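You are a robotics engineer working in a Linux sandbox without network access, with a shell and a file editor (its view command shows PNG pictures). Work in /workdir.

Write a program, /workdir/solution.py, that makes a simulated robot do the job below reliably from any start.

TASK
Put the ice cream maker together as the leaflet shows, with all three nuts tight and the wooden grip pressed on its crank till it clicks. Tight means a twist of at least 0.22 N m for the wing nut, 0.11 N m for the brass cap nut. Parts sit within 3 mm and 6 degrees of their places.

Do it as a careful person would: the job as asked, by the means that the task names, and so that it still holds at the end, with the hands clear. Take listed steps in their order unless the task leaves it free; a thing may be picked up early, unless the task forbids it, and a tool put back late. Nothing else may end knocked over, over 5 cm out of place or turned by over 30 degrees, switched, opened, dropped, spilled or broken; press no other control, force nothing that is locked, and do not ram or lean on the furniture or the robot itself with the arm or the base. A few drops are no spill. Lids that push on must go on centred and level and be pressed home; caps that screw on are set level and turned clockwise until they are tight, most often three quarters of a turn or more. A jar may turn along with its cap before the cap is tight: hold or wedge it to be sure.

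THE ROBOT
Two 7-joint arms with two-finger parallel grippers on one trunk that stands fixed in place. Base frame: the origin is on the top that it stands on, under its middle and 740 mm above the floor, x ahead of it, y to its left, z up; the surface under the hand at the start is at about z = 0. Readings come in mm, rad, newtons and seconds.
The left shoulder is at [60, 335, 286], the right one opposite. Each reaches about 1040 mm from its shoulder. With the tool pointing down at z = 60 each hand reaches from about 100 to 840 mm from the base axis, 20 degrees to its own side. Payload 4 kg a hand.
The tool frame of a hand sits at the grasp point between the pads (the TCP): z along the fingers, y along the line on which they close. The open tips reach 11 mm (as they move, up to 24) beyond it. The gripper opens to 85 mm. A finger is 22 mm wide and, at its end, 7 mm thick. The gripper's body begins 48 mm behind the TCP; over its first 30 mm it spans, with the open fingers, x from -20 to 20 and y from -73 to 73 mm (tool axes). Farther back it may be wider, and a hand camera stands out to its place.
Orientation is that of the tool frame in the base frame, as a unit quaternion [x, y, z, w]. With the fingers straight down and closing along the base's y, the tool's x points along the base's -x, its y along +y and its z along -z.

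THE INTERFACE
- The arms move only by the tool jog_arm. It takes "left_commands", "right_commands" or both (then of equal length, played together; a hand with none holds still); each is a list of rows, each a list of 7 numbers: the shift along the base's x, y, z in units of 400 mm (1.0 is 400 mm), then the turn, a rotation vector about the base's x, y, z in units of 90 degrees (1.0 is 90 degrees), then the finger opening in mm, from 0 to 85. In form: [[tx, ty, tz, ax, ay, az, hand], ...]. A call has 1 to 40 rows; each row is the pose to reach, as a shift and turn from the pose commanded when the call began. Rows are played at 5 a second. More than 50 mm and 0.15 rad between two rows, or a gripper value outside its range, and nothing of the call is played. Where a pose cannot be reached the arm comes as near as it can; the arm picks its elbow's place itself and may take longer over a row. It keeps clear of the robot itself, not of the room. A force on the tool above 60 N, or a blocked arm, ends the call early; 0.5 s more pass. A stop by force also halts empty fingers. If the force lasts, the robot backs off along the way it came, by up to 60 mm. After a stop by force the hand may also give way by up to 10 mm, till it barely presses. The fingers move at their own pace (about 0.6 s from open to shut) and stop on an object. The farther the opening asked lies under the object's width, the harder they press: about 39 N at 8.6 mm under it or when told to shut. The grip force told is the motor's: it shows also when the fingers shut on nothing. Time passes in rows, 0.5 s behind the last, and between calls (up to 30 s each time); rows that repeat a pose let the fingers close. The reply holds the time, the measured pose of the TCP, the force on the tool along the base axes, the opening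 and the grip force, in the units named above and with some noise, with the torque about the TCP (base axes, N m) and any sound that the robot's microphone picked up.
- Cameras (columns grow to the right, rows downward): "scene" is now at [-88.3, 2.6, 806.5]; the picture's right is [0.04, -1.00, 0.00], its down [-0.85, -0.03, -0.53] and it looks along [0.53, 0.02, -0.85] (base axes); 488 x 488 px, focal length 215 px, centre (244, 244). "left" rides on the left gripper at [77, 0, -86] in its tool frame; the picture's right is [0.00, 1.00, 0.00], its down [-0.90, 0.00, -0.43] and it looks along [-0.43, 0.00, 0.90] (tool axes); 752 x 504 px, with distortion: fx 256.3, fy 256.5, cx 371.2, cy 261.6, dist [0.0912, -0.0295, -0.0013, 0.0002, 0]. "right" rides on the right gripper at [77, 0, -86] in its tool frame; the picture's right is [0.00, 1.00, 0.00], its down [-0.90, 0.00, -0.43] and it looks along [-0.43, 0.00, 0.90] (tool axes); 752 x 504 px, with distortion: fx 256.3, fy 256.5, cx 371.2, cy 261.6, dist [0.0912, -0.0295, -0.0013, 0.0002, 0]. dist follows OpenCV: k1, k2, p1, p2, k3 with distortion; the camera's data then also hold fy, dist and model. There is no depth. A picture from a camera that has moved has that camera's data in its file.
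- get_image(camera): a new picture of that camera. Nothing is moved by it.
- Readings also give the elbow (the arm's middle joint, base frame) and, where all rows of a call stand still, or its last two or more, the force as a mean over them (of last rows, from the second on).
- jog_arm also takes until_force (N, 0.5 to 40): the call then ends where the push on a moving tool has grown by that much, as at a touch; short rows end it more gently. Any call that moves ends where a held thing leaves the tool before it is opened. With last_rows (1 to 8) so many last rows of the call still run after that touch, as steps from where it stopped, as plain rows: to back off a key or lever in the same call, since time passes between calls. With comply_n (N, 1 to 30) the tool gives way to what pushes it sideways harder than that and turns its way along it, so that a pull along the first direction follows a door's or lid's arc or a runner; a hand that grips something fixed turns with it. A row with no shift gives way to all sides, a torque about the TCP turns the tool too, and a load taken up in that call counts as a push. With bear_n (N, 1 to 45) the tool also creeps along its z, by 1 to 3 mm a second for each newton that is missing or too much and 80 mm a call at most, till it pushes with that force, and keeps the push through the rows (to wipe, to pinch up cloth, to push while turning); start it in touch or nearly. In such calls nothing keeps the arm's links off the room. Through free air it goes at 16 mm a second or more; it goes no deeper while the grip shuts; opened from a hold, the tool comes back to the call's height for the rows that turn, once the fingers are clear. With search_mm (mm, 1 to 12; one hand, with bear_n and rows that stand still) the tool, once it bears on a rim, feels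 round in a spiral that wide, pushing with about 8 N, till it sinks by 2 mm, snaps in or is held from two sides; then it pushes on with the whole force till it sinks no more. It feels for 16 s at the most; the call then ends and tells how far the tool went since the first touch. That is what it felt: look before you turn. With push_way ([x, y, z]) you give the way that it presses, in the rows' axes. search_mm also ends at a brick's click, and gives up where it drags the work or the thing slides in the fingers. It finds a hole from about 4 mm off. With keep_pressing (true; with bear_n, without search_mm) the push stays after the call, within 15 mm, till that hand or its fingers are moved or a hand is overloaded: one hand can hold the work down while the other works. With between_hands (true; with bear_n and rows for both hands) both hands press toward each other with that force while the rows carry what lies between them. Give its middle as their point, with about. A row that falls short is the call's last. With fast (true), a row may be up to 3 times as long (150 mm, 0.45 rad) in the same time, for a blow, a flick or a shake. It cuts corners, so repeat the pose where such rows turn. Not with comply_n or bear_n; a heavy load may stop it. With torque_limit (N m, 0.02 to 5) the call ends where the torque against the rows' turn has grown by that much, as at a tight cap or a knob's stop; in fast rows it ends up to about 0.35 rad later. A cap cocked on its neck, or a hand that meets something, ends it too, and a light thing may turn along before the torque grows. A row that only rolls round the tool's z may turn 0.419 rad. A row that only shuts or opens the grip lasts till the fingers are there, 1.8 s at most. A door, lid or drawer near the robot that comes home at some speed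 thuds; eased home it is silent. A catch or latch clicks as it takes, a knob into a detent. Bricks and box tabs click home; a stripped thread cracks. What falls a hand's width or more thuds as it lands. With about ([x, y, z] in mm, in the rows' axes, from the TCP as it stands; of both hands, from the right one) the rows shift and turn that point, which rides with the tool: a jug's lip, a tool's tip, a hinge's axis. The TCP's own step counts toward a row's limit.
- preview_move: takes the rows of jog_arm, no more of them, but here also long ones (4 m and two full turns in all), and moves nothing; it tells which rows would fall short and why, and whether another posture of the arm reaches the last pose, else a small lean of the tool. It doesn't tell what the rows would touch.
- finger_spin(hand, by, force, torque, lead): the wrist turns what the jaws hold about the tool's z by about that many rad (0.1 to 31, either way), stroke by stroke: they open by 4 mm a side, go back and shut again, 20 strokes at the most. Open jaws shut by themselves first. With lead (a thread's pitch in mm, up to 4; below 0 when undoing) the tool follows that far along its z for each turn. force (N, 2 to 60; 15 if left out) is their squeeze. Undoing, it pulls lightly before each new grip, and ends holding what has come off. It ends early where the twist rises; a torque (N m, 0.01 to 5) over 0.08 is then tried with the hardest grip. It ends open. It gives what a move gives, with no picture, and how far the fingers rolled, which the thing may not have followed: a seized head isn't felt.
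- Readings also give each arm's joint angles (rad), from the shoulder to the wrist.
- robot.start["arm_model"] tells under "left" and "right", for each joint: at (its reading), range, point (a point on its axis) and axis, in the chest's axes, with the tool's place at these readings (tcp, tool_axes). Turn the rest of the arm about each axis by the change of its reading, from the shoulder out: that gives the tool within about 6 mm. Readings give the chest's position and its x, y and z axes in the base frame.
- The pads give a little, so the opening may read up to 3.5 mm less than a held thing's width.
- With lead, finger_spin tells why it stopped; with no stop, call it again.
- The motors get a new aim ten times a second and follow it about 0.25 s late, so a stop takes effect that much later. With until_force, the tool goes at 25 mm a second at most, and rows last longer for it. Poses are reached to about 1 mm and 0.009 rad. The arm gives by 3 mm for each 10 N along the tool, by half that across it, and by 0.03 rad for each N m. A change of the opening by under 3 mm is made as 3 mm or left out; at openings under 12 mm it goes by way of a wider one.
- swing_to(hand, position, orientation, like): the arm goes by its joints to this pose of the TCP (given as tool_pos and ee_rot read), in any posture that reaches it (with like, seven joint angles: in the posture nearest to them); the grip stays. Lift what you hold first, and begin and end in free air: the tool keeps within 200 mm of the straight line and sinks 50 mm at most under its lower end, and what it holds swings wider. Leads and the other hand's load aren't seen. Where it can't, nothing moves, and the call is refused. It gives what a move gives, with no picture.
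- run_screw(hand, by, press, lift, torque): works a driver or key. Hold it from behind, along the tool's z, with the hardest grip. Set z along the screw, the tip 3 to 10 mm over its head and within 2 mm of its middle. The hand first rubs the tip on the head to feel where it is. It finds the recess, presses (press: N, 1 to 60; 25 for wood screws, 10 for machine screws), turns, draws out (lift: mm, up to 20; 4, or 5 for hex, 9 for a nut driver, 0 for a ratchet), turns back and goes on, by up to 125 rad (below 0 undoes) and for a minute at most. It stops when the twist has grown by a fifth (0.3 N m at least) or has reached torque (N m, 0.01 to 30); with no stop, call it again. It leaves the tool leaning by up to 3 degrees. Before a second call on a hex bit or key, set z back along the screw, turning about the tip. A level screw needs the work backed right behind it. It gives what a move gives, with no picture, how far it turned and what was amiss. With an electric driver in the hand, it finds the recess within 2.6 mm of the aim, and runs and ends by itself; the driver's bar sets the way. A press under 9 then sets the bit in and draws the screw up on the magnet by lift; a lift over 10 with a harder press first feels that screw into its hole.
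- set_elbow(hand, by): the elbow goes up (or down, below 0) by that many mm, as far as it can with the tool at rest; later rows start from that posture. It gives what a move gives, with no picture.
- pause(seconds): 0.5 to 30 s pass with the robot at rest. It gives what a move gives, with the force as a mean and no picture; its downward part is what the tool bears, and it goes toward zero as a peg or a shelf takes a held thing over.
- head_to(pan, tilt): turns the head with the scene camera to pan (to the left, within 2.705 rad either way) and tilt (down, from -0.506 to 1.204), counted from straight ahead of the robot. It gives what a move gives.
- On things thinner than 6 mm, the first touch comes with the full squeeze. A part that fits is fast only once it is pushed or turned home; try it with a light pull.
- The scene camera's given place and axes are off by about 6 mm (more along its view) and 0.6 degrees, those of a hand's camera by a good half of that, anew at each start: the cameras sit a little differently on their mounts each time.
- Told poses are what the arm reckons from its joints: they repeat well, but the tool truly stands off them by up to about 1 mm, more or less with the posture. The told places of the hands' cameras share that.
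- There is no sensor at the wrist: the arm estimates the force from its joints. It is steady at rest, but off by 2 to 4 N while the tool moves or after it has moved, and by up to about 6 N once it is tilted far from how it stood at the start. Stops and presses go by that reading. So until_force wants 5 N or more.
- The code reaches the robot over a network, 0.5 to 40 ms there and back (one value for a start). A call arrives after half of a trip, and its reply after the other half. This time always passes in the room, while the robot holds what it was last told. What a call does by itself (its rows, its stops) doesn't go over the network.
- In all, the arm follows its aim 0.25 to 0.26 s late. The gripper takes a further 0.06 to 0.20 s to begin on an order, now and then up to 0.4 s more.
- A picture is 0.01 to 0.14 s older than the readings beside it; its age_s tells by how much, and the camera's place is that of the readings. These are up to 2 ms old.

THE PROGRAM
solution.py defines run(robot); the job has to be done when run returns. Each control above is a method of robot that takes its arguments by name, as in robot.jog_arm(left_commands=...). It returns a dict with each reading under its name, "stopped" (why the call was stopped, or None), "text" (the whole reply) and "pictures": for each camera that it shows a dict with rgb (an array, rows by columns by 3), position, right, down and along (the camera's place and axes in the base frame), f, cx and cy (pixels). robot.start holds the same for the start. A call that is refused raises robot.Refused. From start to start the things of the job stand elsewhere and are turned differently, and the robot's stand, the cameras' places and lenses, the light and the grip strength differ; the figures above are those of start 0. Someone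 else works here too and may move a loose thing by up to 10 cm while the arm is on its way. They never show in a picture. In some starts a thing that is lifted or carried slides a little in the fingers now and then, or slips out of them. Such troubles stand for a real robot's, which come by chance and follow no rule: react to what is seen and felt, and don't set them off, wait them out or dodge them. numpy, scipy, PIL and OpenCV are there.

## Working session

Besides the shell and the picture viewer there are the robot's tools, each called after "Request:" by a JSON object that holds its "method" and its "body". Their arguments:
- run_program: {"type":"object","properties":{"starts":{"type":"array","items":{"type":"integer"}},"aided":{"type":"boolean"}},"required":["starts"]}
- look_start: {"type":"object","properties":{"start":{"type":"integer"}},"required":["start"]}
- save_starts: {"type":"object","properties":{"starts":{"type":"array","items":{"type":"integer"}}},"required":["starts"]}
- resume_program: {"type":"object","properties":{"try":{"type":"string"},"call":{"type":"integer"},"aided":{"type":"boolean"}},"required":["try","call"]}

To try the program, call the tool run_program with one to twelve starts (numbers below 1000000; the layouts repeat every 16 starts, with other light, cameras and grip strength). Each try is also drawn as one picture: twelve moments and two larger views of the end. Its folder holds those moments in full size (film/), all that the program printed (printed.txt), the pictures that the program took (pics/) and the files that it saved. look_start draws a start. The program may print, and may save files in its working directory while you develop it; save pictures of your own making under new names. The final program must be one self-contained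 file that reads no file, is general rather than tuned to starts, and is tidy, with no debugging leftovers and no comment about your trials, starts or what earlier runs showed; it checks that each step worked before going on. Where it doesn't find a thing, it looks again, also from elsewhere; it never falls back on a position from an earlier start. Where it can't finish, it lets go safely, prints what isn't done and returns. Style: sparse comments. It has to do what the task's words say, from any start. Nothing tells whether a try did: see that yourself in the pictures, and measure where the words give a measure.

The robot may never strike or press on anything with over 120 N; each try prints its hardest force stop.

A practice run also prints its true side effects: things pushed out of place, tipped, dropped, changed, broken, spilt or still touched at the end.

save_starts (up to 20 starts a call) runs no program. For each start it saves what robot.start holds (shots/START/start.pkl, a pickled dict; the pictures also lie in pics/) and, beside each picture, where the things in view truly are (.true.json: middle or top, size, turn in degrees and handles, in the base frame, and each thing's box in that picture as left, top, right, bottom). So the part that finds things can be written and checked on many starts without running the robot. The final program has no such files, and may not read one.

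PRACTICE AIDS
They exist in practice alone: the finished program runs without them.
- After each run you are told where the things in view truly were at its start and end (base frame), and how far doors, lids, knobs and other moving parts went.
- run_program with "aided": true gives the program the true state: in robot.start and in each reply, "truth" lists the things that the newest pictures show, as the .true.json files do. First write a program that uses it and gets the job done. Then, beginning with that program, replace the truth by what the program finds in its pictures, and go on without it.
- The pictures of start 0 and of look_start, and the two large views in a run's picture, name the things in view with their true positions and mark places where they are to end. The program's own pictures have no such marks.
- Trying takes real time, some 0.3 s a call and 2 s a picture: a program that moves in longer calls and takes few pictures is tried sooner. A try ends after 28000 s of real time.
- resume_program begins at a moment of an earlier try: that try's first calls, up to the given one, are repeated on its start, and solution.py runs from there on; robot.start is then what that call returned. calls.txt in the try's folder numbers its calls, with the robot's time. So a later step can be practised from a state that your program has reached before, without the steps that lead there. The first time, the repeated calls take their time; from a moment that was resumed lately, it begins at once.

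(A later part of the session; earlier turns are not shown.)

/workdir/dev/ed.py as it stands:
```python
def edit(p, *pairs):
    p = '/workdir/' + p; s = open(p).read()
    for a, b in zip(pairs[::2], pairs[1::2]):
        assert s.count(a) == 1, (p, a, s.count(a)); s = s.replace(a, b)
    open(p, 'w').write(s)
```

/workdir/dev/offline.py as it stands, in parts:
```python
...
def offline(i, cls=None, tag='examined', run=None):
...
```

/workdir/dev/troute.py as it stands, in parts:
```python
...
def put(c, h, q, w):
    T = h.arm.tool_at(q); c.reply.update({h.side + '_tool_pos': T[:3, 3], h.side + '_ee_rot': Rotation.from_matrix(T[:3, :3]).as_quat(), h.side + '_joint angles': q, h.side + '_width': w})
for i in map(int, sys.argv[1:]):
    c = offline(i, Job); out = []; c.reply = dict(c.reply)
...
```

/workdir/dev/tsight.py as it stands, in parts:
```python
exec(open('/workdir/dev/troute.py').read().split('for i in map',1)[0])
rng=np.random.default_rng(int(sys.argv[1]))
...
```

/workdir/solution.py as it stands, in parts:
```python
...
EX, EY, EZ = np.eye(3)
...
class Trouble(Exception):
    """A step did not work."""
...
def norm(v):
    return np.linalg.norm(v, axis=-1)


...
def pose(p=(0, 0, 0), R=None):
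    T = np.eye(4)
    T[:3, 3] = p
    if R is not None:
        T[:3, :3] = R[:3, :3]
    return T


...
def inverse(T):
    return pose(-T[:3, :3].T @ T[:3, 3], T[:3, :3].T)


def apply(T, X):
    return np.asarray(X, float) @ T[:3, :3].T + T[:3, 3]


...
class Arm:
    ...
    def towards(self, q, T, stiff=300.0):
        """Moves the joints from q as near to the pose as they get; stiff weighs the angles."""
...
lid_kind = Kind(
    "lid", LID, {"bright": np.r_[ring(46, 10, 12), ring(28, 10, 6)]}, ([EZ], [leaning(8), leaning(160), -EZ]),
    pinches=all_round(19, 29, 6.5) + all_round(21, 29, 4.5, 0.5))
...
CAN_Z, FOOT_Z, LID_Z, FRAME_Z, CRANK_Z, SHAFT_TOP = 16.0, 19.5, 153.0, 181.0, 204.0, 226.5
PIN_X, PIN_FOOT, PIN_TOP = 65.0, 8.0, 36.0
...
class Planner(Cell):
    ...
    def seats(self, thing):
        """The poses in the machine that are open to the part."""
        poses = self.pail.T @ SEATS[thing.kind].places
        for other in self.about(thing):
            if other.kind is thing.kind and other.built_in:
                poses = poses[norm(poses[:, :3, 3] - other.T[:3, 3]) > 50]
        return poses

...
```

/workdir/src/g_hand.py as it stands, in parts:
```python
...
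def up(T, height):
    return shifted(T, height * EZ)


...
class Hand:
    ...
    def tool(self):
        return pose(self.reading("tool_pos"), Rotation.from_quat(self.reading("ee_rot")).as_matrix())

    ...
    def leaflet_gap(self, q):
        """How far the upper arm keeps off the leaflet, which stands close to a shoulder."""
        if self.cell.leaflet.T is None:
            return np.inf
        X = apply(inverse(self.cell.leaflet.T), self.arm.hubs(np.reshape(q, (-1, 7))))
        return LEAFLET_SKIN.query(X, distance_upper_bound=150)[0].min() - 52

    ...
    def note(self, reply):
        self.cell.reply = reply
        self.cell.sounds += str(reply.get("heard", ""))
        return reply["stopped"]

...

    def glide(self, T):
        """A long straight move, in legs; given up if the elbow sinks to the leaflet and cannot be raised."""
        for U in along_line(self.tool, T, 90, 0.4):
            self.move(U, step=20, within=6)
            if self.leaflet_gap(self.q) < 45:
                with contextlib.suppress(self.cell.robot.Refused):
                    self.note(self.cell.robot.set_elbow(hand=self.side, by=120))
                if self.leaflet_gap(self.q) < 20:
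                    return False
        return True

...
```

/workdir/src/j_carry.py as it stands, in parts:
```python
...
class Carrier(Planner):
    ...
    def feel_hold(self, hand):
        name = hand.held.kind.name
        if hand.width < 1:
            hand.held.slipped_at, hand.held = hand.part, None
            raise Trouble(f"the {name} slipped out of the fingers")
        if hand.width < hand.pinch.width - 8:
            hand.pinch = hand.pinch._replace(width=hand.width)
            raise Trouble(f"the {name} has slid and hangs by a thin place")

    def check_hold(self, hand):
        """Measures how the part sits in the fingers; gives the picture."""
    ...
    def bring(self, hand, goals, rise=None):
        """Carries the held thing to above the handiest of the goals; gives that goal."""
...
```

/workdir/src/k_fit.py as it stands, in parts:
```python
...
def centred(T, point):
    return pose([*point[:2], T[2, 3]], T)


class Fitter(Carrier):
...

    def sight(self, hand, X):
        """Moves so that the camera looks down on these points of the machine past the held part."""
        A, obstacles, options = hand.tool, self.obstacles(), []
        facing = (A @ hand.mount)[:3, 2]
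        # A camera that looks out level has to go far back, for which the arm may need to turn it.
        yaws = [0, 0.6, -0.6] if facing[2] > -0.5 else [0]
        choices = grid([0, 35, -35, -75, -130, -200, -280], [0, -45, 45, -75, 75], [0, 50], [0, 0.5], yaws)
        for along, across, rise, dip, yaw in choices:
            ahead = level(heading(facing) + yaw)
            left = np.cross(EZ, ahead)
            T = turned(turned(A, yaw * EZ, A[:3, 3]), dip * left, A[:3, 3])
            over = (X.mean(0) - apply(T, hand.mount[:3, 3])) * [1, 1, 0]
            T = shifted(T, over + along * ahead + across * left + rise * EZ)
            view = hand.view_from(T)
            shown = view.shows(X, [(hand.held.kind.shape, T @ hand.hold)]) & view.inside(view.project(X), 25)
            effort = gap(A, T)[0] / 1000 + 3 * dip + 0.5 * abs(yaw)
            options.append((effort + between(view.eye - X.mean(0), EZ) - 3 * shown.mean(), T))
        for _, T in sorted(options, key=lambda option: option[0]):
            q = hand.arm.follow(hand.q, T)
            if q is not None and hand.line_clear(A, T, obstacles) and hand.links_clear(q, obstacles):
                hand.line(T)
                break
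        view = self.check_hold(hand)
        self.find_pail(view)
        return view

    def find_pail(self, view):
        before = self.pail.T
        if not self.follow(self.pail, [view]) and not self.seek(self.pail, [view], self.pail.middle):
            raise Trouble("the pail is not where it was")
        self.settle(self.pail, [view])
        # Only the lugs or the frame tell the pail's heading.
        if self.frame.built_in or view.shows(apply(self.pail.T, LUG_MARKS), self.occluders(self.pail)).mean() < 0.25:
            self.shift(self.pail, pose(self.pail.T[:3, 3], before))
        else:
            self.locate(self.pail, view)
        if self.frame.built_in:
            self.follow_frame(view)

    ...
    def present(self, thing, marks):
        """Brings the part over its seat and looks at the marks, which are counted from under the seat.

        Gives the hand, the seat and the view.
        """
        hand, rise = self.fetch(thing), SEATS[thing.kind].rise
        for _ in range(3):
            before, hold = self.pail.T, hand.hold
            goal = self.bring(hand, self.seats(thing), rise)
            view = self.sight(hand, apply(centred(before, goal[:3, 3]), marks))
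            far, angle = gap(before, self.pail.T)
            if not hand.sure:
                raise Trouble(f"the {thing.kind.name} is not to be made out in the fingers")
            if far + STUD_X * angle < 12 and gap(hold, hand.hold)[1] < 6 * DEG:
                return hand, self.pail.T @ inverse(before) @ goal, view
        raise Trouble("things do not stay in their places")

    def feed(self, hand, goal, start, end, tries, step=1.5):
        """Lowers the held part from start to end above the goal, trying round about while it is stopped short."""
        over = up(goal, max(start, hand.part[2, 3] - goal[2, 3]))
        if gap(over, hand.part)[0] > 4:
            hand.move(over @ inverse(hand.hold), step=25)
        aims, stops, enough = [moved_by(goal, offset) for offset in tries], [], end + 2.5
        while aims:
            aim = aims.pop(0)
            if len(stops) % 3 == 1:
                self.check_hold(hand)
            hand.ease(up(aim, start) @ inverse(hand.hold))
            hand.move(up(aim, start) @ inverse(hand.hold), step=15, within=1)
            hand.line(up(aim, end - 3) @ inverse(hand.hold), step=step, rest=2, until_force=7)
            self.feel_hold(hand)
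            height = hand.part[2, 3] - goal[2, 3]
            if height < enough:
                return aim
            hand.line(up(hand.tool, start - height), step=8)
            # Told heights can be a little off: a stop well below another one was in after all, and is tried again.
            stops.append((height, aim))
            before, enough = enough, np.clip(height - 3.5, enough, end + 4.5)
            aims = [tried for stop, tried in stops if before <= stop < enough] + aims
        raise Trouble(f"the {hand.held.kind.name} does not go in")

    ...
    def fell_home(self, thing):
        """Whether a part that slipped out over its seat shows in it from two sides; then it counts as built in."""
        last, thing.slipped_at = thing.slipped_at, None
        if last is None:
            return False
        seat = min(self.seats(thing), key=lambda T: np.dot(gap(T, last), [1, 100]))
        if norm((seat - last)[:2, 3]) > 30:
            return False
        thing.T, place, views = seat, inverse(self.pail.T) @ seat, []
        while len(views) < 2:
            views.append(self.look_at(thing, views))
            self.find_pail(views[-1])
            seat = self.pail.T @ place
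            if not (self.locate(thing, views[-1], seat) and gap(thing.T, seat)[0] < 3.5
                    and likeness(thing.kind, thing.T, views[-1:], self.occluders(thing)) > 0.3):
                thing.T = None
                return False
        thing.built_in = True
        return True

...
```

```bash
cd /workdir && sed -n 1,149p src/g_hand.py && sed -n 1,110p src/i_plan.py
```

```text
# ---------------------------------------------------------------- moving a hand

STAND_OFF = 65.0
# Room for swings, for the straight moves at their ends, and between a held part and the table's edge; best first.
ROUTE_MARGINS = ((40, 10, 150), (40, 10, 105), (30, 10, 85), (40, 10, 50), (30, 10, 0), (30, 10, -np.inf),
                 (20, 0, -np.inf), (20, -5, -np.inf), (10, -5, -np.inf))
LEAFLET_SKIN = cKDTree(surface(LEAFLET.solids, 15))


def back(T, distance):
    return shifted(T, -distance * T[:3, 2])


def up(T, height):
    return shifted(T, height * EZ)


def along_line(A, B, step, turn_step=0.14):
    """Poses from just after A up to B."""
    shift, rotvec = B[:3, 3] - A[:3, 3], rotvec_of(B @ inverse(A))
    n = int(max(norm(shift) / step, norm(rotvec) / turn_step)) + 1
    return [moved_by(A, np.r_[shift, rotvec] * k / n) for k in range(1, n + 1)]


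def carried(balls, tools):
    """The balls at each of these poses, as places and radii."""
    tools = np.reshape(tools, (-1, 4, 4))
    X = balls[:, :3] @ tools[:, :3, :3].transpose(0, 2, 1) + tools[:, None, :3, 3]
    return X, np.tile(balls[:, 3], (len(tools), 1))


class Hand:
    """One arm with its gripper and camera."""

    def __init__(self, cell, side):
        self.cell, self.side = cell, side
        start = cell.reply
        self.arm = Arm(start["arm_model"][side], start["chest position"])
        self.told_mount = inverse(self.tool) @ told_camera(start["pictures"][side])
        self.mount, self.tint = self.told_mount, USUAL_TINT
        self.opening = self.release_opening = 85.0
        self.held, self.hold, self.pinch, self.sure = None, None, None, True
        self.outward = 1 if side == "left" else -1
        self.home = self.arm.postures(tool_down([300, 470 * self.outward, 420], 0.5 * self.outward))[0][0]

    def reading(self, name):
        return np.array(self.cell.reply[f"{self.side}_{name}"], float)

    @property
    def tool(self):
        return pose(self.reading("tool_pos"), Rotation.from_quat(self.reading("ee_rot")).as_matrix())

    @property
    def q(self):
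        return self.reading("joint angles")

    @property
    def roll_room(self):
        """How far the wrist can still turn clockwise."""
        return self.arm.high[6] - self.q[6] * self.arm.sign[6]

    @property
    def width(self):
        return float(self.reading("width"))

    @property
    def part(self):
        return self.tool @ self.hold

    @property
    def other(self):
        return self.cell.hands[self.side == "left"]

    def view_of(self, picture):
        tool = told_camera(picture) @ inverse(self.told_mount)
        robot = [(STAND, np.eye(4)), self.other.as_obstacle(), (Shape(self.as_obstacle()[0].solids[:2]), np.eye(4))]
        return View(picture, tool @ self.mount, tool, self.width, robot, self.tint)

    def calibrate(self, views):
        """Finds the camera's true place and hue from views with open fingers, and corrects these."""
        self.mount = finger_mount(views)
        self.tint = table_tint(views)
        return [View(v.picture, v.tool @ self.mount, v.tool, 85, v.robot, self.tint) for v in views]

    def view_from(self, T):
        """What the camera would cover with the tool at this pose."""
        return View(self.cell.robot.start["pictures"][self.side], T @ self.mount, T, self.width)

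    def look(self):
        self.rows([(0 * EZ, 0 * EZ, self.opening)])
        return self.view_of(self.cell.robot.get_image(camera=self.side)["pictures"][self.side])

    # what is in the way

    def as_obstacle(self):
        tool, points = self.tool, self.arm.links(self.q[None])[0]
        rods = [rod(a, b, 47) for a, b in zip(np.r_[[self.arm.shoulder], points[1:3]], points[1:])]
        hand = [apply(tool, s) for s in gripper_shape(round(self.width)).solids + WRIST]
        return Shape(rods + hand), np.eye(4)

    def links_clear(self, q, obstacles, margin=40):
        points = self.arm.links(np.reshape(q, (-1, 7)))
        X = points[:, :-1] + np.linspace(0, 1, 7)[:, None, None, None] * np.diff(points, axis=1)
        return is_clear(X, np.full(X.shape[:-1], 48 + margin / 2), obstacles) and self.leaflet_gap(q) > margin / 2

    def leaflet_gap(self, q):
        """How far the upper arm keeps off the leaflet, which stands close to a shoulder."""
        if self.cell.leaflet.T is None:
            return np.inf
        X = apply(inverse(self.cell.leaflet.T), self.arm.hubs(np.reshape(q, (-1, 7))))
        return LEAFLET_SKIN.query(X, distance_upper_bound=150)[0].min() - 52

    def own_balls(self):
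        balls = hand_balls(2 * round(min(self.width, 84) / 2))
        return balls if self.held is None else np.r_[balls, self.held.kind.balls_at(self.hold)]

    def swing_clear(self, start, goal, obstacles, margin, inset=-np.inf):
        levers = np.array([700, 700, 500, 500, 300, 300, 150])
        q = np.linspace(start, goal, int(norm((goal - start) * levers) / 30) + 2)
        tools = self.arm.forward(q)[0]
        if self.inset(tools) < inset:
            return False
        X, radius = carried(self.own_balls(), tools)
        return self.links_clear(q, obstacles, margin) and is_clear(X, radius + margin, obstacles)

    def inset(self, tools):
        """How far a held part keeps within the table's edge at these poses."""
        if self.held is None:
            return np.inf
        return depth_within(self.cell.table, (tools @ self.hold)[:, :3] @ np.r_[self.held.kind.shape.middle, 1]).min()

    def line_clear(self, A, B, obstacles, margin=0.0):
        """The margin is taken up over the first stretch of the way."""
        way = along_line(A, B, 10)
        X, radius = carried(self.own_balls(), way)
        return is_clear(X, radius + np.minimum(np.arange(len(way)) * 2.5, margin)[:, None], obstacles)

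    def exits(self, q, clear, obstacles, line_margin):
        """Postures in free air to which a straight move leads from q, the nearest first."""
        tool = self.arm.tool_at(q)
        for height in (0, 50, 110, 170, 220, 270):
            for aside in (0 * EZ, *ring(0.4 * height, 0, 8), *ring(height, 0, 8)) if height else (0 * EZ,):
                end = self.arm.towards(q, shifted(tool, height * EZ + aside), 60.0) if height else q
                if clear(end, end) and self.line_clear(tool, self.arm.tool_at(end), obstacles, line_margin):
                    yield end
                    break



# ---------------------------------------------------------------- choosing grasps

BULGES = np.r_[np.concatenate(WRIST), box(-30, 30, -45, 45, -100, -58), box(-14, 14, -50, 50, -38, -22)]
BULGES = BULGES[ConvexHull(BULGES).vertices]
NARROW = 14
DETOUR = 3.0


class Access(NamedTuple):
    """How a hand gets to a grasp: with open fingers from behind, with the thing from above."""
    cost: float
    tool: np.ndarray
    opening: float
    lift: np.ndarray
    behind: np.ndarray
    above: np.ndarray


class Plan(NamedTuple):
    """One carry: to the part's seat if goals is None, else to one of the goals on the table."""
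    cost: float
    hand: Hand
    grasp: np.ndarray
    pinch: Pinch
    goals: object


def awkwardness(hand, kind, poses, grasps, widths):
    """A quick estimate of the cost of each grasp (columns) with the thing at each pose (rows)."""
    R = poses[:, :3, :3].transpose(0, 2, 1)
    places, pointing = grasps[:, :3, 3] @ R + poses[:, None, :3, 3], grasps[:, :3, 2] @ R
    upward = np.einsum("pi,gij->pgj", poses[:, 2, :3], grasps[:, :3, :3])
    tips = (places[..., 2] + tip_reach(widths) * upward[..., 2] - 11 * np.abs(upward[..., 0])
            - (widths / 2 + 7.5) * np.abs(upward[..., 1]))
    possible = (upward[..., 2] < 0.05) & (np.abs(upward[..., 1]) < 0.6) & (tips > kind.lowest(poses)[:, None] + 0.85)
    upward, places, pointing = upward[possible], places[possible], pointing[possible]
    lowest = places[:, 2] + (upward @ BULGES.T).min(1)
    cost = np.full(possible.shape, np.inf)
    cost[possible] = np.where(lowest > 7, hand.arm.strain(places, pointing), np.inf) + (
        (np.arccos(np.clip(-upward[:, 2], -1, 1)) / 0.9) ** 2 + (upward[:, 1] / 0.3) ** 2
        + np.maximum(20 - lowest, 0) / 8)
    return cost


def ranked(costs, count):
    """The indices of the lowest finite costs."""
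    order = np.argsort(costs, None)[:count]
    return zip(*np.unravel_index(order[np.isfinite(costs.flat[order])], costs.shape))


class Planner(Cell):
    """Chooses how to take a part and where to put it down on the way."""

    def access(self, hand, thing, T, grasp, width, rise=None):
        """The way to the grasp with the thing at T: lying about, or in its seat if rise is given."""
        kind, tool = thing.kind, T @ grasp
        obstacles = self.obstacles(thing)
        if not is_clear(*carried(hand_balls(round(width)), tool), obstacles):
            return None
        way = [back(tool, share * STAND_OFF) for share in (0, 0.15, 0.4, 0.7, 1)]
        loose, cost = self.obstacles(thing, *self.boards), np.inf
        for play, handicap in ((20, 0.0), (12, 0.7), (7, 3.0)):
            balls = carried(hand_balls(round(width + play)), way)
            if handicap < cost and is_clear(*balls, obstacles + [(kind.bulk, T)] * (hand.held is not thing)):
                for margin, price in ((2, 1.6), (7, 0.6)):
                    sunk = [(board.kind.shape, up(board.T, -margin)) for board in self.boards if board.T is not None]
                    handicap += price * (not is_clear(*balls, loose + sunk, margin))
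                if handicap < cost:
                    cost, opening = handicap, round(width + play)
        if np.isinf(cost):
            return None
        lift = (rise or 50) * EZ
        if rise is None:
            balls = hand_balls(round(width))
            load = np.r_[balls, kind.balls_at(inverse(grasp))]
            for margin, aside in itertools.product((12, 0), (0 * EZ, *ring(20, 0, 8))):
                way_up = [shifted(tool, k * (lift + aside)) for k in (0.3, 0.6, 1)]
                if is_clear(*carried(balls, way_up[-1]), loose, margin) and is_clear(*carried(load, way_up), loose):
                    lift = lift + aside
                    break
            else:
                cost += 5
        for margin, price in ((40, 0), (NARROW, 4)):
            found = hand.posture_for(tool, obstacles, ([way[-1]], [shifted(tool, lift)]), margin)
            if found:
                strain = hand.arm.cost(np.array(found)).max()
                return Access(cost + price + 0.5 * strain, tool, opening, lift, *found[1:])
        return None

    def low_way(self, hand, thing, grasp, width, q, put):
        """The corners of a straight carry close over the table, from the posture q to above the access, or None."""
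        A, B, obstacles = hand.arm.tool_at(q), hand.arm.tool_at(put.above), self.obstacles(thing)
        load = np.r_[hand_balls(round(width)), thing.kind.balls_at(inverse(grasp))]
        for corners, line in (([B], (A, B)), ([up(A, 45), up(B, 45), B], (up(A, 45), up(B, 45)))):
            if is_clear(*carried(load + [0, 0, 0, 8], along_line(*line, 10)), obstacles):
                return corners if hand.glides(q, [*corners, put.tool, back(put.tool, STAND_OFF)], obstacles) else None
        return None

    def spot_costs(self, thing, X):
        """How far these places fall short of being level, roomy and within easy reach."""
        floors, reach = self.floors(X), min(thing.kind.radius, 60) + 12
        room = depth_within(self.table, X) - thing.kind.radius
        cost = np.where(room > 40, 2 * np.maximum(1 - room / 140, 0) ** 2, np.inf)
        cost += np.min([((norm(X - hand.arm.shoulder) - 580) / 200) ** 2 for hand in self.hands], 0)
        for aside in ring(0.7 * reach + 8, 0, 12):
            cost[self.floors(X + aside) != floors] = np.inf
        for shape, T in self.obstacles(thing):
            skin = apply(T, np.concatenate(shape.skins))
```

```bash
cd /workdir && grep -n "def seats" -A16 src/*.py | cut -c1-170; grep -n "^SEATS" -A10 src/*.py | cut -c1-170; grep -n "def follow\|def towards" -A16 src/d_arm.py; sed -n 394,400p runs/079_start3008/log.txt | cut -c1-170; for f in runs/06[5-9]*/log.txt runs/07*/log.txt; do n=$(grep -E "NEAR.*gap (-|[0-9] |1[0-9] )" $f | wc -l); [ $n -gt 0 ] && echo $f $n $(grep -E "NEAR.*gap (-|[0-9] |1[0-9] )" $f | awk '{print $1":"$7}' | head -12); done
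```

```text
src/i_plan.py:192:    def seats(self, thing):
src/i_plan.py-193-        """The poses in the machine that are open to the part."""
src/i_plan.py-194-        poses = self.pail.T @ SEATS[thing.kind].places
src/i_plan.py-195-        for other in self.about(thing):
src/i_plan.py-196-            if other.kind is thing.kind and other.built_in:
src/i_plan.py-197-                poses = poses[norm(poses[:, :3, 3] - other.T[:3, 3]) > 50]
src/i_plan.py-198-        return poses
src/i_plan.py-199-
src/i_plan.py-200-    def plan(self, thing, regrasp_cost, aside=False):
src/i_plan.py-201-        """The first carry of the cheapest way from where the thing lies to its seat, or None.
src/i_plan.py-202-
src/i_plan.py-203-        With aside it is one that ends on the table. What cannot be turned right over is tipped and let fall.
src/i_plan.py-204-        """
src/i_plan.py-205-        if thing.kind.folds == 0 and abs(thing.T[2, 2]) < 0.98:
src/i_plan.py-206-            thing.T = thing.T @ upright(0, heading(thing.T[2, :3]) - np.pi / 2)
src/i_plan.py-207-        shares = (1, 0.67, 0.4) if thing.T[2, 2] < 0.5 else (1,)
src/i_plan.py-208-        return next(filter(None, (self.cheapest(thing, regrasp_cost, aside, share) for share in shares)), None)
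src/e_parts.py:254:SEATS = {
src/e_parts.py-255-    can_kind: Seat(all_ways(CAN_Z * EZ), 205, from_above(20)),
src/e_parts.py-256-    dasher_kind: Seat(all_ways(FOOT_Z * EZ, 4, CRANK_YAW), 200,
src/e_parts.py-257-                      from_above(65, lambda grasp, pinch: grasp[2, 0] < 0.01)),
src/e_parts.py-258-    lid_kind: Seat(all_ways(LID_Z * EZ), 95, from_above(10)),
src/e_parts.py-259-    frame_kind: Seat(all_ways(FRAME_Z * EZ, 2), 65, from_above(20)),
src/e_parts.py-260-    wing_kind: Seat(np.concatenate([all_ways([x, 0, THREADS[wing_kind].start]) for x in (STUD_X, -STUD_X)]), 35,
src/e_parts.py-261-                    from_above(1, lambda grasp, pinch: pinch.way[1] == 1)),
src/e_parts.py-262-    crank_kind: Seat(all_ways(CRANK_Z * EZ, 1, CRANK_YAW), 45, from_above(1, lambda grasp, pinch: pinch.point[0] == 0)),
src/e_parts.py-263-    cap_kind: Seat(all_ways(THREADS[cap_kind].start * EZ), 35, from_above(1)),
src/e_parts.py-264-    grip_kind: Seat(all_ways([0, PIN_X, CRANK_Z + PIN_FOOT]), 50,
93:    def towards(self, q, T, stiff=300.0):
94-        """Moves the joints from q as near to the pose as they get; stiff weighs the angles."""
95-        far, angle = gap(T, self.tool_at(q))
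96-        weight = np.repeat([1, stiff], 3)
97-        for k in [*range(int(far / 30 + angle / 0.2) + 1, 0, -1), 1, 1, 1]:
98-            tools, joints, ways = self.forward(q[None])
99-            miss = np.r_[T[:3, 3] - tools[0, :3, 3], rotvec_of(T @ inverse(tools[0]))] * weight
100-            J = np.c_[np.cross(ways[0], tools[0, :3, 3] - joints[0]), ways[0]].T * weight[:, None]
101-            free = np.clip(self.room(q) / 0.3, 0.15, 1)
102-            step = free * (J.T @ np.linalg.solve(J * free @ J.T + 100 * np.eye(6), miss / k))
103-            q = np.clip(q + step / max(1, np.abs(step).max() / 0.3), self.low + 0.05, self.high - 0.05)
104-            q[3] = max(q[3], 0.25)
105-        return q
106-
107:    def follow(self, q, T):
108-        """The posture that a straight move from q to the pose ends in, or None."""
109-        q = self.towards(q, T)
110-        far, angle = gap(T, self.tool_at(q))
111-        return q if far < 1 and angle < 0.01 else None
112-
113-    def links(self, q):
114-        """The middle of the upper arm, the elbow, the wrist and the flange, for rows of angles."""
115-        tools, joints, _ = self.forward(q)
116-        return np.concatenate([joints[:, [2, 3, 5]], (tools[:, :3, 3] - 190 * tools[:, :3, 2])[:, None]], 1)
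117-
118-    def hubs(self, q):
119-        """Middles of what stands out sideways: the cranked root of the upper arm, and both ends of the elbow."""
120-        _, joints, ways = self.forward(q)
121-        root = np.linspace(0.3, 1, 8)[:, None, None] * (joints[:, 2] - self.shoulder) - 28 * ways[:, 1]
122-        return np.concatenate([*(self.shoulder + root), *(joints[:, 3] + side * ways[:, 3] for side in (-28, 28))])
809 2147s bring -> [393.7 -18.3 212. ] z[0. 0. 1.] yaw 73.7 LOW q [ 0.7  0.4 -0.   1.4  0.   1.4 -0.2] 
812 2149s check_hold -> . grip pinch at [ 0.3 -0.1 17.4] axis [-0.009 -0.008 -1.   ] w 25.7 sup 0.87 
812 2149s locate frame -> True [345.5 -62.9 182.7] z[0.    0.006 1.   ] yaw -46.4 sup 0.86 like 0.85 
812 2149s find_pail -> None [345.5 -62.9   0. ] z[0. 0. 1.] yaw -46.4 (3.0s)
812 2149s locate crank -> True [346.9 -62.4 204. ] z[0. 0. 1.] yaw 41.2 sup 0.86 like 0.79 
812 2149s pin_top -> . [396.8 -18.8 240. ] from [1.  0.8 0. ] eye [ -3.9  -0.9 158.2] 
814 2156s      jog_arm r {'until_force': 8} [396.4, -18.9, 299.8] F [-1.0, 1.1, -0.4] Mz 0.13 w 25.7   
runs/079_start3011/log.txt 10 110:15 114:16 115:9 117:7 118:9 121:4 123:-1 128:-5 129:8 130:11
```

```bash
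cd /workdir && python3 - <<'EOF'
exec(open('dev/ed.py').read())
import re
new = open('src/k_fit.py').read(); old = open('dev/src_076/k_fit.py').read()
cut = lambda s: s[s.index('    def sight('):s.index('    def find_pail(')]
open('src/k_fit.py', 'w').write(new.replace(cut(new), cut(old)))
edit('src/k_fit.py',
"""            goal = self.bring(hand, self.seats(thing), rise)
""", """            goal = self.bring(hand, self.seats(thing), rise)
            hand.spare_leaflet(goal @ inverse(hand.hold))
""")
edit('src/k_fit.py',
"""            if len(stops) % 3 == 1:
                self.check_hold(hand)
""", """            if len(stops) % 3 == 1:
                hold = hand.hold
                self.check_hold(hand)
                if not hand.sure:
                    hand.hold = hold
""")
edit('src/k_fit.py',
"""        if norm((seat - last)[:2, 3]) > 30:
            return False
""", """        if thing is self.grip:
            seat = centred(seat, apply(self.crank.T, PIN_X * EX))
        if norm((seat - last)[:2, 3]) > 30:
            return False
""")
edit('src/g_hand.py',
"""    def glide(self, T):
""", """    def raise_elbow(self):
        with contextlib.suppress(self.cell.robot.Refused):
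            self.note(self.cell.robot.set_elbow(hand=self.side, by=120))

    def spare_leaflet(self, T):
        \"\"\"Makes sure that the upper arm keeps off the leaflet when the tool sinks to the pose.\"\"\"
        for least in (25, 25, 7):
            if self.leaflet_gap(self.arm.towards(self.q, T)) > least:
                return
            self.raise_elbow()
        raise Trouble(f"the {self.side} arm would meet the leaflet")

    def glide(self, T):
""")
edit('src/g_hand.py',
"""                with contextlib.suppress(self.cell.robot.Refused):
                    self.note(self.cell.robot.set_elbow(hand=self.side, by=120))
                if self.leaflet_gap""", """                self.raise_elbow()
                if self.leaflet_gap""")
edit('src/j_carry.py',
"""        name = hand.held.kind.name
        if hand.width < 1:
""", """        name, thinner = hand.held.kind.name, hand.width < hand.pinch.width - 8
        # Fingers that lose the lid on its way down the dasher's shaft close on the shaft.
        by_shaft = hand.held is self.lid and norm(hand.tool[:3, 3] - apply(self.pail.T, SHAFT_TOP * EZ)) < 45
        if hand.width < 1 or thinner and by_shaft:
""")
edit('src/j_carry.py', "        if hand.width < hand.pinch.width - 8:\n", "        if thinner:\n")
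EOF
sh dev/build.sh; awk 'length>120' solution.py; diff dev/final_076.py solution.py | grep -c '^[<>]'; grep -n "def feel_hold" -A12 solution.py; grep -h leant runs/065_start269/log.txt runs/066_start276/log.txt runs/071_start1005/log.txt runs/071_start276/log.txt | sed -E 's/(.{40}).*(the [a-z]+ [a-z ]+ leant[^N]*N).*/\1 \2/' | head
cat > /tmp/tg.py <<'EOF'
exec(open('/workdir/dev/troute.py').read().split('for i in map',1)[0])
c = offline(19, Job); c.reply = dict(c.reply)
for t, T in zip(c.things, pickle.load(open('/workdir/dev/settled0.pkl', 'rb'))[19]): t.T = T
h = c.hands[1]; put(c, h, np.array([-0.37, 1.16, -1.78, 1.39, 0.1, 1.86, -1.71]), 10)
print(h.side, h.tool[:3, 3], h.leaflet_gap(h.q), h.leaflet_gap(h.arm.towards(h.q, up(h.tool, -200))))
calls = []; h.raise_elbow = lambda: calls.append(1)
try: h.spare_leaflet(up(h.tool, -200))
except Trouble as e: print(e, len(calls))
put(c, h, np.array([0.1, 0., 0.3, 2., -0.9, 1.7, -0.9]), 10); h.spare_leaflet(up(h.tool, -200)); print('ok', len(calls))
h.held, h.pinch, h.hold = c.lid, lid_kind.pinches[0], np.eye(4); put(c, h, h.q, lid_kind.pinches[0].width); c.feel_hold(h); print(lid_kind.pinches[0], PIN_X, SHAFT_TOP)
EOF
python3 /tmp/tg.py
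```

```text
92
2089:    def feel_hold(self, hand):
2090-        name, thinner = hand.held.kind.name, hand.width < hand.pinch.width - 8
2091-        # Fingers that lose the lid on its way down the dasher's shaft close on the shaft.
2092-        by_shaft = hand.held is self.lid and norm(hand.tool[:3, 3] - apply(self.pail.T, SHAFT_TOP * EZ)) < 45
2093-        if hand.width < 1 or thinner and by_shaft:
2094-            hand.held.slipped_at, hand.held = hand.part, None
2095-            raise Trouble(f"the {name} slipped out of the fingers")
2096-        if thinner:
2097-            hand.pinch = hand.pinch._replace(width=hand.width)
2098-            raise Trouble(f"the {name} has slid and hangs by a thin place")
2099-
2100-    def check_hold(self, hand):
2101-        """Measures how the part sits in the fingers; gives the picture."""
229  522s      jog_arm r {'until_force': the right upper arm leant on something, up to 5 N
231  525s      jog_arm r {} [287.6, 146. the right upper arm leant on something, up to 5 N
357  840s      jog_arm r {} [420.1, 134. the right upper arm leant on something, up to 14 N
358  841s      jog_arm r {} [420.2, 134. the right upper arm leant on something, up to 14 N
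360  842s      jog_arm r {} [418.4, 134. the right upper arm leant on something, up to 17 N
361  844s      jog_arm r {'until_force': the right upper arm leant on something, up to 53 N
362  847s      jog_arm r {'until_force': the right upper arm leant on something, up to 66 N
363  849s      jog_arm r {} [420.4, 133. the right upper arm leant on something, up to 66 N
364  850s      jog_arm r {} [445.9, 85.5 the right upper arm leant on something, up to 65 N
365  852s      jog_arm r {} [445.9, 85.2 the right upper arm leant on something, up to 38 N
right [ 285.63 -137.46  391.6 ] 14.109709910361232 -17.053993294451367
the right arm would meet the leaflet 3
ok 3
Pinch(point=array([ 0.,  0., 19.]), way=array([1.01, 0.  , 0.  ]), width=29, depth=6.5, cost=0.0) 65.0 226.5
```

```bash
cd /workdir && sed -i 's/SHAFT_TOP \* EZ)) < 45$/SHAFT_TOP * EZ)) < 60/' src/j_carry.py && sh dev/build.sh && grep -n "by_shaft =" solution.py && cp solution.py dev/final_080.py && rm -rf dev/src_080 && cp -r src dev/src_080 && python3 - <<'EOF'
import ast, builtins
src = open('/workdir/solution.py').read(); tree = ast.parse(src)
g = {}; exec(compile(src, 'solution.py', 'exec'), g)
local = {n.id for n in ast.walk(tree) if isinstance(n, ast.Name) and isinstance(n.ctx, ast.Store)} | {n.arg for n in ast.walk(tree) if isinstance(n, ast.arg)} | {n.name for n in ast.walk(tree) if isinstance(n, (ast.FunctionDef, ast.ExceptHandler))}
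print({n.id for n in ast.walk(tree) if isinstance(n, ast.Name)} - local - set(g) - set(dir(builtins)))
EOF
```

```text
2092:        by_shaft = hand.held is self.lid and norm(hand.tool[:3, 3] - apply(self.pail.T, SHAFT_TOP * EZ)) < 60
set()
```

Request:
{"method": "run_program", "body": {"starts": [4000,4003,4004,4005,4009,4012]}}

```text
start 4000: the program ran to its end; ended at 2156 s after 857 calls; force stops 0; side effects: none; picture: runs/080_start4000/film.png
truly, at the start (base frame, mm): ice cream pail middle [346.0, -64.0, 104.0], turned 135.0 degrees; cream can middle [153.0, 159.0, 81.0], turned 58.0 degrees; dasher middle [450.0, 117.0, 32.0], turned 95.0 degrees; can lid middle [511.0, -214.0, 21.0], turned 135.0 degrees; cross frame middle [664.0, -254.0, 29.0], turned -135.0 degrees; crank arm middle [582.0, -155.0, 26.0], turned 135.0 degrees; wing nut middle [779.0, -137.0, 9.0], turned -24.0 degrees; wing nut middle [764.0, -258.0, 8.0], turned 5.0 degrees; brass cap nut middle [533.0, 106.0, 10.0], turned -73.0 degrees; crank grip middle [621.0, 25.0, 12.0], turned 113.0 degrees; ice cream maker leaflet middle [384.0, -449.0, 133.0], turned 122.0 degrees; ice cream parts board middle [603.0, -193.0, 9.0], turned 135.0 degrees; ice cream parts board middle [241.0, 205.0, 9.0], turned 134.0 degrees
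truly, at the end (base frame, mm): ice cream pail middle [348.0, -61.0, 104.0], turned 133.0 degrees; cream can middle [347.0, -62.0, 89.0], turned -126.0 degrees; can lid middle [348.0, -61.0, 166.0], turned -51.0 degrees; cross frame middle [348.0, -61.0, 192.0], turned -47.0 degrees; crank arm middle [373.0, -38.0, 221.0], turned 42.0 degrees; wing nut middle [422.0, -142.0, 205.0], turned 17.0 degrees; wing nut middle [273.0, 19.0, 205.0], turned 142.0 degrees; brass cap nut middle [349.0, -60.0, 226.0], turned 92.0 degrees; crank grip middle [398.0, -16.0, 236.0], turned 77.0 degrees; ice cream maker leaflet middle [384.0, -449.0, 133.0], turned 122.0 degrees
truly, parts that move: toaster browning dial turns from 0 (shut) to 250 (open) degrees: 100 at the start, 100 to 100 on the way, 100 at the end; toaster cancel button slides from 0 (shut) to 2 (open) mm: -0 at the start, -0 to -0 on the way, -0 at the end; toaster lever slides from 0 (shut) to 76 (open) mm: -0 at the start, -0 to -0 on the way, -0 at the end
Trouble in tightening wing nut 2: the right hand did not get there (stopped in row 4 (right hand): the held thing left the tool; the commanded pose is now the measured one)
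Trouble in freeing the right hand: the wing nut slipped out of the fingers
Trouble in pressing the grip on: the grip slipped out of the fingers
The ice cream maker is put together.

start 4003: the program ran to its end; ended at 2377 s after 970 calls; force stops 0; side effects: none; picture: runs/080_start4003/film.png
truly, at the start (base frame, mm): ice cream pail middle [276.0, -134.0, 104.0], turned 135.0 degrees; cream can middle [142.0, 73.0, 81.0], turned -91.0 degrees; dasher middle [280.0, 122.0, 40.0], turned -99.0 degrees; can lid middle [472.0, -272.0, 21.0], turned 162.0 degrees; cross frame middle [631.0, -328.0, 23.0], turned 63.0 degrees; crank arm middle [534.0, -199.0, 26.0], turned 135.0 degrees; wing nut middle [635.0, -95.0, 9.0], turned -50.0 degrees; wing nut middle [542.0, -58.0, 9.0], turned -152.0 degrees; brass cap nut middle [466.0, 7.0, 10.0], turned 160.0 degrees; crank grip middle [456.0, -106.0, 12.0], turned -162.0 degrees; ice cream parts board middle [555.0, -237.0, 9.0], turned 135.0 degrees; ice cream maker leaflet middle [345.0, -507.0, 133.0], turned 137.0 degrees; ice cream parts board middle [173.0, 145.0, 9.0], turned 135.0 degrees
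truly, at the end (base frame, mm): ice cream pail middle [275.0, -134.0, 104.0], turned 134.0 degrees; cream can middle [275.0, -135.0, 89.0], turned -95.0 degrees; can lid middle [275.0, -134.0, 166.0], turned 118.0 degrees; cross frame middle [275.0, -134.0, 192.0], turned -45.0 degrees; crank arm middle [298.0, -110.0, 221.0], turned 45.0 degrees; wing nut middle [352.0, -213.0, 205.0], turned -52.0 degrees; wing nut middle [199.0, -55.0, 205.0], turned -7.0 degrees; brass cap nut middle [275.0, -133.0, 226.0], turned -152.0 degrees; crank grip middle [323.0, -86.0, 236.0], turned 20.0 degrees; ice cream maker leaflet middle [345.0, -507.0, 133.0], turned 137.0 degrees
truly, parts that move: toaster browning dial turns from 0 (shut) to 250 (open) degrees: 100 at the start, 100 to 100 on the way, 100 at the end; toaster cancel button slides from 0 (shut) to 2 (open) mm: -0 at the start, -0 to -0 on the way, -0 at the end; toaster lever slides from 0 (shut) to 76 (open) mm: -0 at the start, -0 to -0 on the way, -0 at the end
Trouble in tightening wing nut 1: the wing nut slipped out of the fingers
Trouble in tightening wing nut 2: the wing nut slipped out of the fingers
Trouble in tightening wing nut 2: the wing nut slipped out of the fingers
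The ice cream maker is put together.

start 4004: the program ran to its end; ended at 2381 s after 945 calls; force stops 0; side effects: none; picture: runs/080_start4004/film.png
truly, at the start (base frame, mm): ice cream pail middle [265.0, -101.0, 104.0], turned -135.0 degrees; cream can middle [104.0, 156.0, 81.0], turned 143.0 degrees; dasher middle [74.0, 75.0, 36.0], turned -109.0 degrees; can lid middle [482.0, -261.0, 21.0], turned 93.0 degrees; cross frame middle [676.0, -249.0, 29.0], turned -134.0 degrees; crank arm middle [574.0, -166.0, 26.0], turned 131.0 degrees; wing nut middle [495.0, 147.0, 8.0], turned -106.0 degrees; wing nut middle [539.0, 37.0, 8.0], turned 132.0 degrees; brass cap nut middle [562.0, -73.0, 18.0], turned 166.0 degrees; crank grip middle [488.0, -43.0, 12.0], turned -89.0 degrees; ice cream parts board middle [592.0, -205.0, 9.0], turned 131.0 degrees; ice cream maker leaflet middle [376.0, -483.0, 133.0], turned 135.0 degrees; ice cream parts board middle [209.0, 180.0, 9.0], turned 135.0 degrees
truly, at the end (base frame, mm): ice cream pail middle [267.0, -101.0, 104.0], turned -135.0 degrees; cream can middle [267.0, -100.0, 89.0], turned -16.0 degrees; can lid middle [267.0, -100.0, 166.0], turned 89.0 degrees; cross frame middle [268.0, -100.0, 192.0], turned 45.0 degrees; crank arm middle [244.0, -77.0, 222.0], turned 134.0 degrees; wing nut middle [345.0, -23.0, 205.0], turned -37.0 degrees; wing nut middle [189.0, -178.0, 205.0], turned -151.0 degrees; brass cap nut middle [267.0, -100.0, 226.0], turned 93.0 degrees; crank grip middle [221.0, -52.0, 237.0], turned -76.0 degrees; ice cream maker leaflet middle [376.0, -483.0, 133.0], turned 135.0 degrees
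truly, parts that move: toaster browning dial turns from 0 (shut) to 250 (open) degrees: 100 at the start, 100 to 100 on the way, 100 at the end; toaster cancel button slides from 0 (shut) to 2 (open) mm: -0 at the start, -0 to -0 on the way, -0 at the end; toaster lever slides from 0 (shut) to 76 (open) mm: -0 at the start, -0 to -0 on the way, -0 at the end
Trouble in putting the dasher in: the right hand did not get there (stopped in row 4 (right hand): the held thing left the tool; the commanded pose is now the measured one)
Trouble in freeing the right hand: the dasher slipped out of the fingers
Trouble in tightening wing nut 1: the right arm did not get there (stopped (right hand): the held thing left the tool; the commanded pose is now the measured one)
Trouble in freeing the right hand: the wing nut slipped out of the fingers
The ice cream maker is put together.

start 4005: the program ran to its end; ended at 2964 s after 1187 calls; force stops 0; side effects: none; picture: runs/080_start4005/film.png
truly, at the start (base frame, mm): ice cream pail middle [393.0, -19.0, 104.0], turned 132.0 degrees; cream can middle [266.0, 172.0, 81.0], turned -97.0 degrees; dasher middle [129.0, 398.0, 32.0], turned -127.0 degrees; can lid middle [569.0, -152.0, 21.0], turned 135.0 degrees; cross frame middle [775.0, -180.0, 27.0], turned -116.0 degrees; crank arm middle [640.0, -93.0, 26.0], turned 135.0 degrees; wing nut middle [480.0, 208.0, 8.0], turned -100.0 degrees; wing nut middle [606.0, 109.0, 8.0], turned 94.0 degrees; brass cap nut middle [504.0, 163.0, 10.0], turned 131.0 degrees; crank grip middle [796.0, -16.0, 12.0], turned -65.0 degrees; ice cream parts board middle [291.0, 259.0, 9.0], turned 136.0 degrees; ice cream maker leaflet middle [437.0, -397.0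, 133.0], turned 129.0 degrees
truly, at the end (base frame, mm): ice cream pail middle [393.0, -17.0, 104.0], turned 130.0 degrees; cream can middle [392.0, -17.0, 89.0], turned -28.0 degrees; can lid middle [393.0, -16.0, 166.0], turned -51.0 degrees; cross frame middle [393.0, -16.0, 192.0], turned -50.0 degrees; crank arm middle [419.0, 5.0, 221.0], turned 39.0 degrees; wing nut middle [323.0, 68.0, 205.0], turned 32.0 degrees; wing nut middle [463.0, -101.0, 205.0], turned 137.0 degrees; brass cap nut middle [394.0, -15.0, 226.0], turned -30.0 degrees; crank grip middle [446.0, 27.0, 236.0], turned -85.0 degrees; ice cream maker leaflet middle [437.0, -397.0, 133.0], turned 129.0 degrees
truly, parts that move: toaster browning dial turns from 0 (shut) to 250 (open) degrees: 100 at the start, 100 to 100 on the way, 100 at the end; toaster cancel button slides from 0 (shut) to 2 (open) mm: -0 at the start, -0 to -0 on the way, -0 at the end; toaster lever slides from 0 (shut) to 76 (open) mm: -0 at the start, -0 to -0 on the way, -0 at the end
Trouble in putting the dasher in: the dasher does not go in
Trouble in putting the frame on: the frame slipped out of the fingers
Trouble in tightening wing nut 1: the left arm did not get there (stopped (left hand): the held thing left the tool; the commanded pose is now the measured one)
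Trouble in freeing the left hand: the wing nut slipped out of the fingers
Trouble in tightening wing nut 2: the right arm did not get there (stopped (right hand): the held thing left the tool; the commanded pose is now the measured one)
Trouble in freeing the right hand: the wing nut slipped out of the fingers
Trouble in putting the crank on: the right arm did not get there (stopped (right hand): the held thing left the tool; the commanded pose is now the measured one)
Trouble in freeing the right hand: the crank slipped out of the fingers
Trouble in putting the crank on: the crank slipped out of the fingers
The ice cream maker is put together.

start 4009: the program ran to its end; ended at 1947 s after 765 calls; force stops 0; side effects: none; picture: runs/080_start4009/film.png
truly, at the start (base frame, mm): ice cream pail middle [382.0, -28.0, 104.0], turned 135.0 degrees; cream can middle [187.0, 113.0, 79.0], turned 126.0 degrees; dasher middle [158.0, 283.0, 36.0], turned 122.0 degrees; can lid middle [536.0, -192.0, 21.0], turned -132.0 degrees; cross frame middle [722.0, -192.0, 29.0], turned -135.0 degrees; crank arm middle [655.0, -82.0, 26.0], turned -159.0 degrees; wing nut middle [577.0, 111.0, 8.0], turned 28.0 degrees; wing nut middle [794.0, -211.0, 8.0], turned -102.0 degrees; brass cap nut middle [559.0, 56.0, 10.0], turned -126.0 degrees; crank grip middle [798.0, -48.0, 17.0], turned 30.0 degrees; ice cream parts board middle [279.0, 251.0, 9.0], turned 135.0 degrees; ice cream maker leaflet middle [438.0, -412.0, 133.0], turned 140.0 degrees
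truly, at the end (base frame, mm): ice cream pail middle [383.0, -28.0, 104.0], turned 134.0 degrees; cream can middle [383.0, -28.0, 89.0], turned 5.0 degrees; can lid middle [382.0, -27.0, 166.0], turned -151.0 degrees; cross frame middle [383.0, -27.0, 192.0], turned -46.0 degrees; crank arm middle [407.0, -5.0, 221.0], turned 42.0 degrees; wing nut middle [306.0, 51.0, 205.0], turned 40.0 degrees; wing nut middle [459.0, -107.0, 205.0], turned 81.0 degrees; brass cap nut middle [383.0, -26.0, 226.0], turned -53.0 degrees; crank grip middle [433.0, 18.0, 237.0], turned 16.0 degrees; ice cream maker leaflet middle [438.0, -412.0, 133.0], turned 140.0 degrees
truly, parts that move: toaster browning dial turns from 0 (shut) to 250 (open) degrees: 100 at the start, 100 to 100 on the way, 100 at the end; toaster cancel button slides from 0 (shut) to 2 (open) mm: -0 at the start, -0 to -0 on the way, -0 at the end
The ice cream maker is put together.

start 4012: the program ran to its end; ended at 2182 s after 864 calls; force stops 0; side effects: none; picture: runs/080_start4012/film.png
truly, at the start (base frame, mm): ice cream pail middle [364.0, -68.0, 104.0], turned -138.0 degrees; cream can middle [169.0, 82.0, 81.0], turned 141.0 degrees; dasher middle [381.0, 71.0, 32.0], turned -105.0 degrees; can lid middle [461.0, -243.0, 21.0], turned 138.0 degrees; cross frame middle [651.0, -262.0, 29.0], turned -135.0 degrees; crank arm middle [569.0, -163.0, 26.0], turned 135.0 degrees; wing nut middle [467.0, 109.0, 8.0], turned 171.0 degrees; wing nut middle [548.0, -287.0, 16.0], turned 4.0 degrees; brass cap nut middle [608.0, -82.0, 18.0], turned -180.0 degrees; crank grip middle [676.0, -382.0, 12.0], turned 117.0 degrees; ice cream maker leaflet middle [388.0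, -464.0, 133.0], turned 133.0 degrees; ice cream parts board middle [590.0, -202.0, 9.0], turned 135.0 degrees; ice cream parts board middle [217.0, 185.0, 9.0], turned 138.0 degrees
truly, at the end (base frame, mm): ice cream pail middle [366.0, -70.0, 104.0], turned -140.0 degrees; cream can middle [367.0, -70.0, 89.0], turned 62.0 degrees; can lid middle [367.0, -70.0, 166.0], turned 25.0 degrees; cross frame middle [367.0, -70.0, 192.0], turned -140.0 degrees; crank arm middle [345.0, -45.0, 222.0], turned 131.0 degrees; wing nut middle [451.0, 0.0, 205.0], turned -144.0 degrees; wing nut middle [281.0, -140.0, 205.0], turned 136.0 degrees; brass cap nut middle [367.0, -69.0, 226.0], turned -29.0 degrees; crank grip middle [323.0, -19.0, 237.0], turned -177.0 degrees; ice cream maker leaflet middle [388.0, -464.0, 133.0], turned 133.0 degrees
truly, parts that move: toaster browning dial turns from 0 (shut) to 250 (open) degrees: 100 at the start, 100 to 100 on the way, 100 at the end; toaster cancel button slides from 0 (shut) to 2 (open) mm: -0 at the start, -0 to -0 on the way, -0 at the end
Trouble in pressing the lid on: the lid slipped out of the fingers
The ice cream maker is put together.
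```

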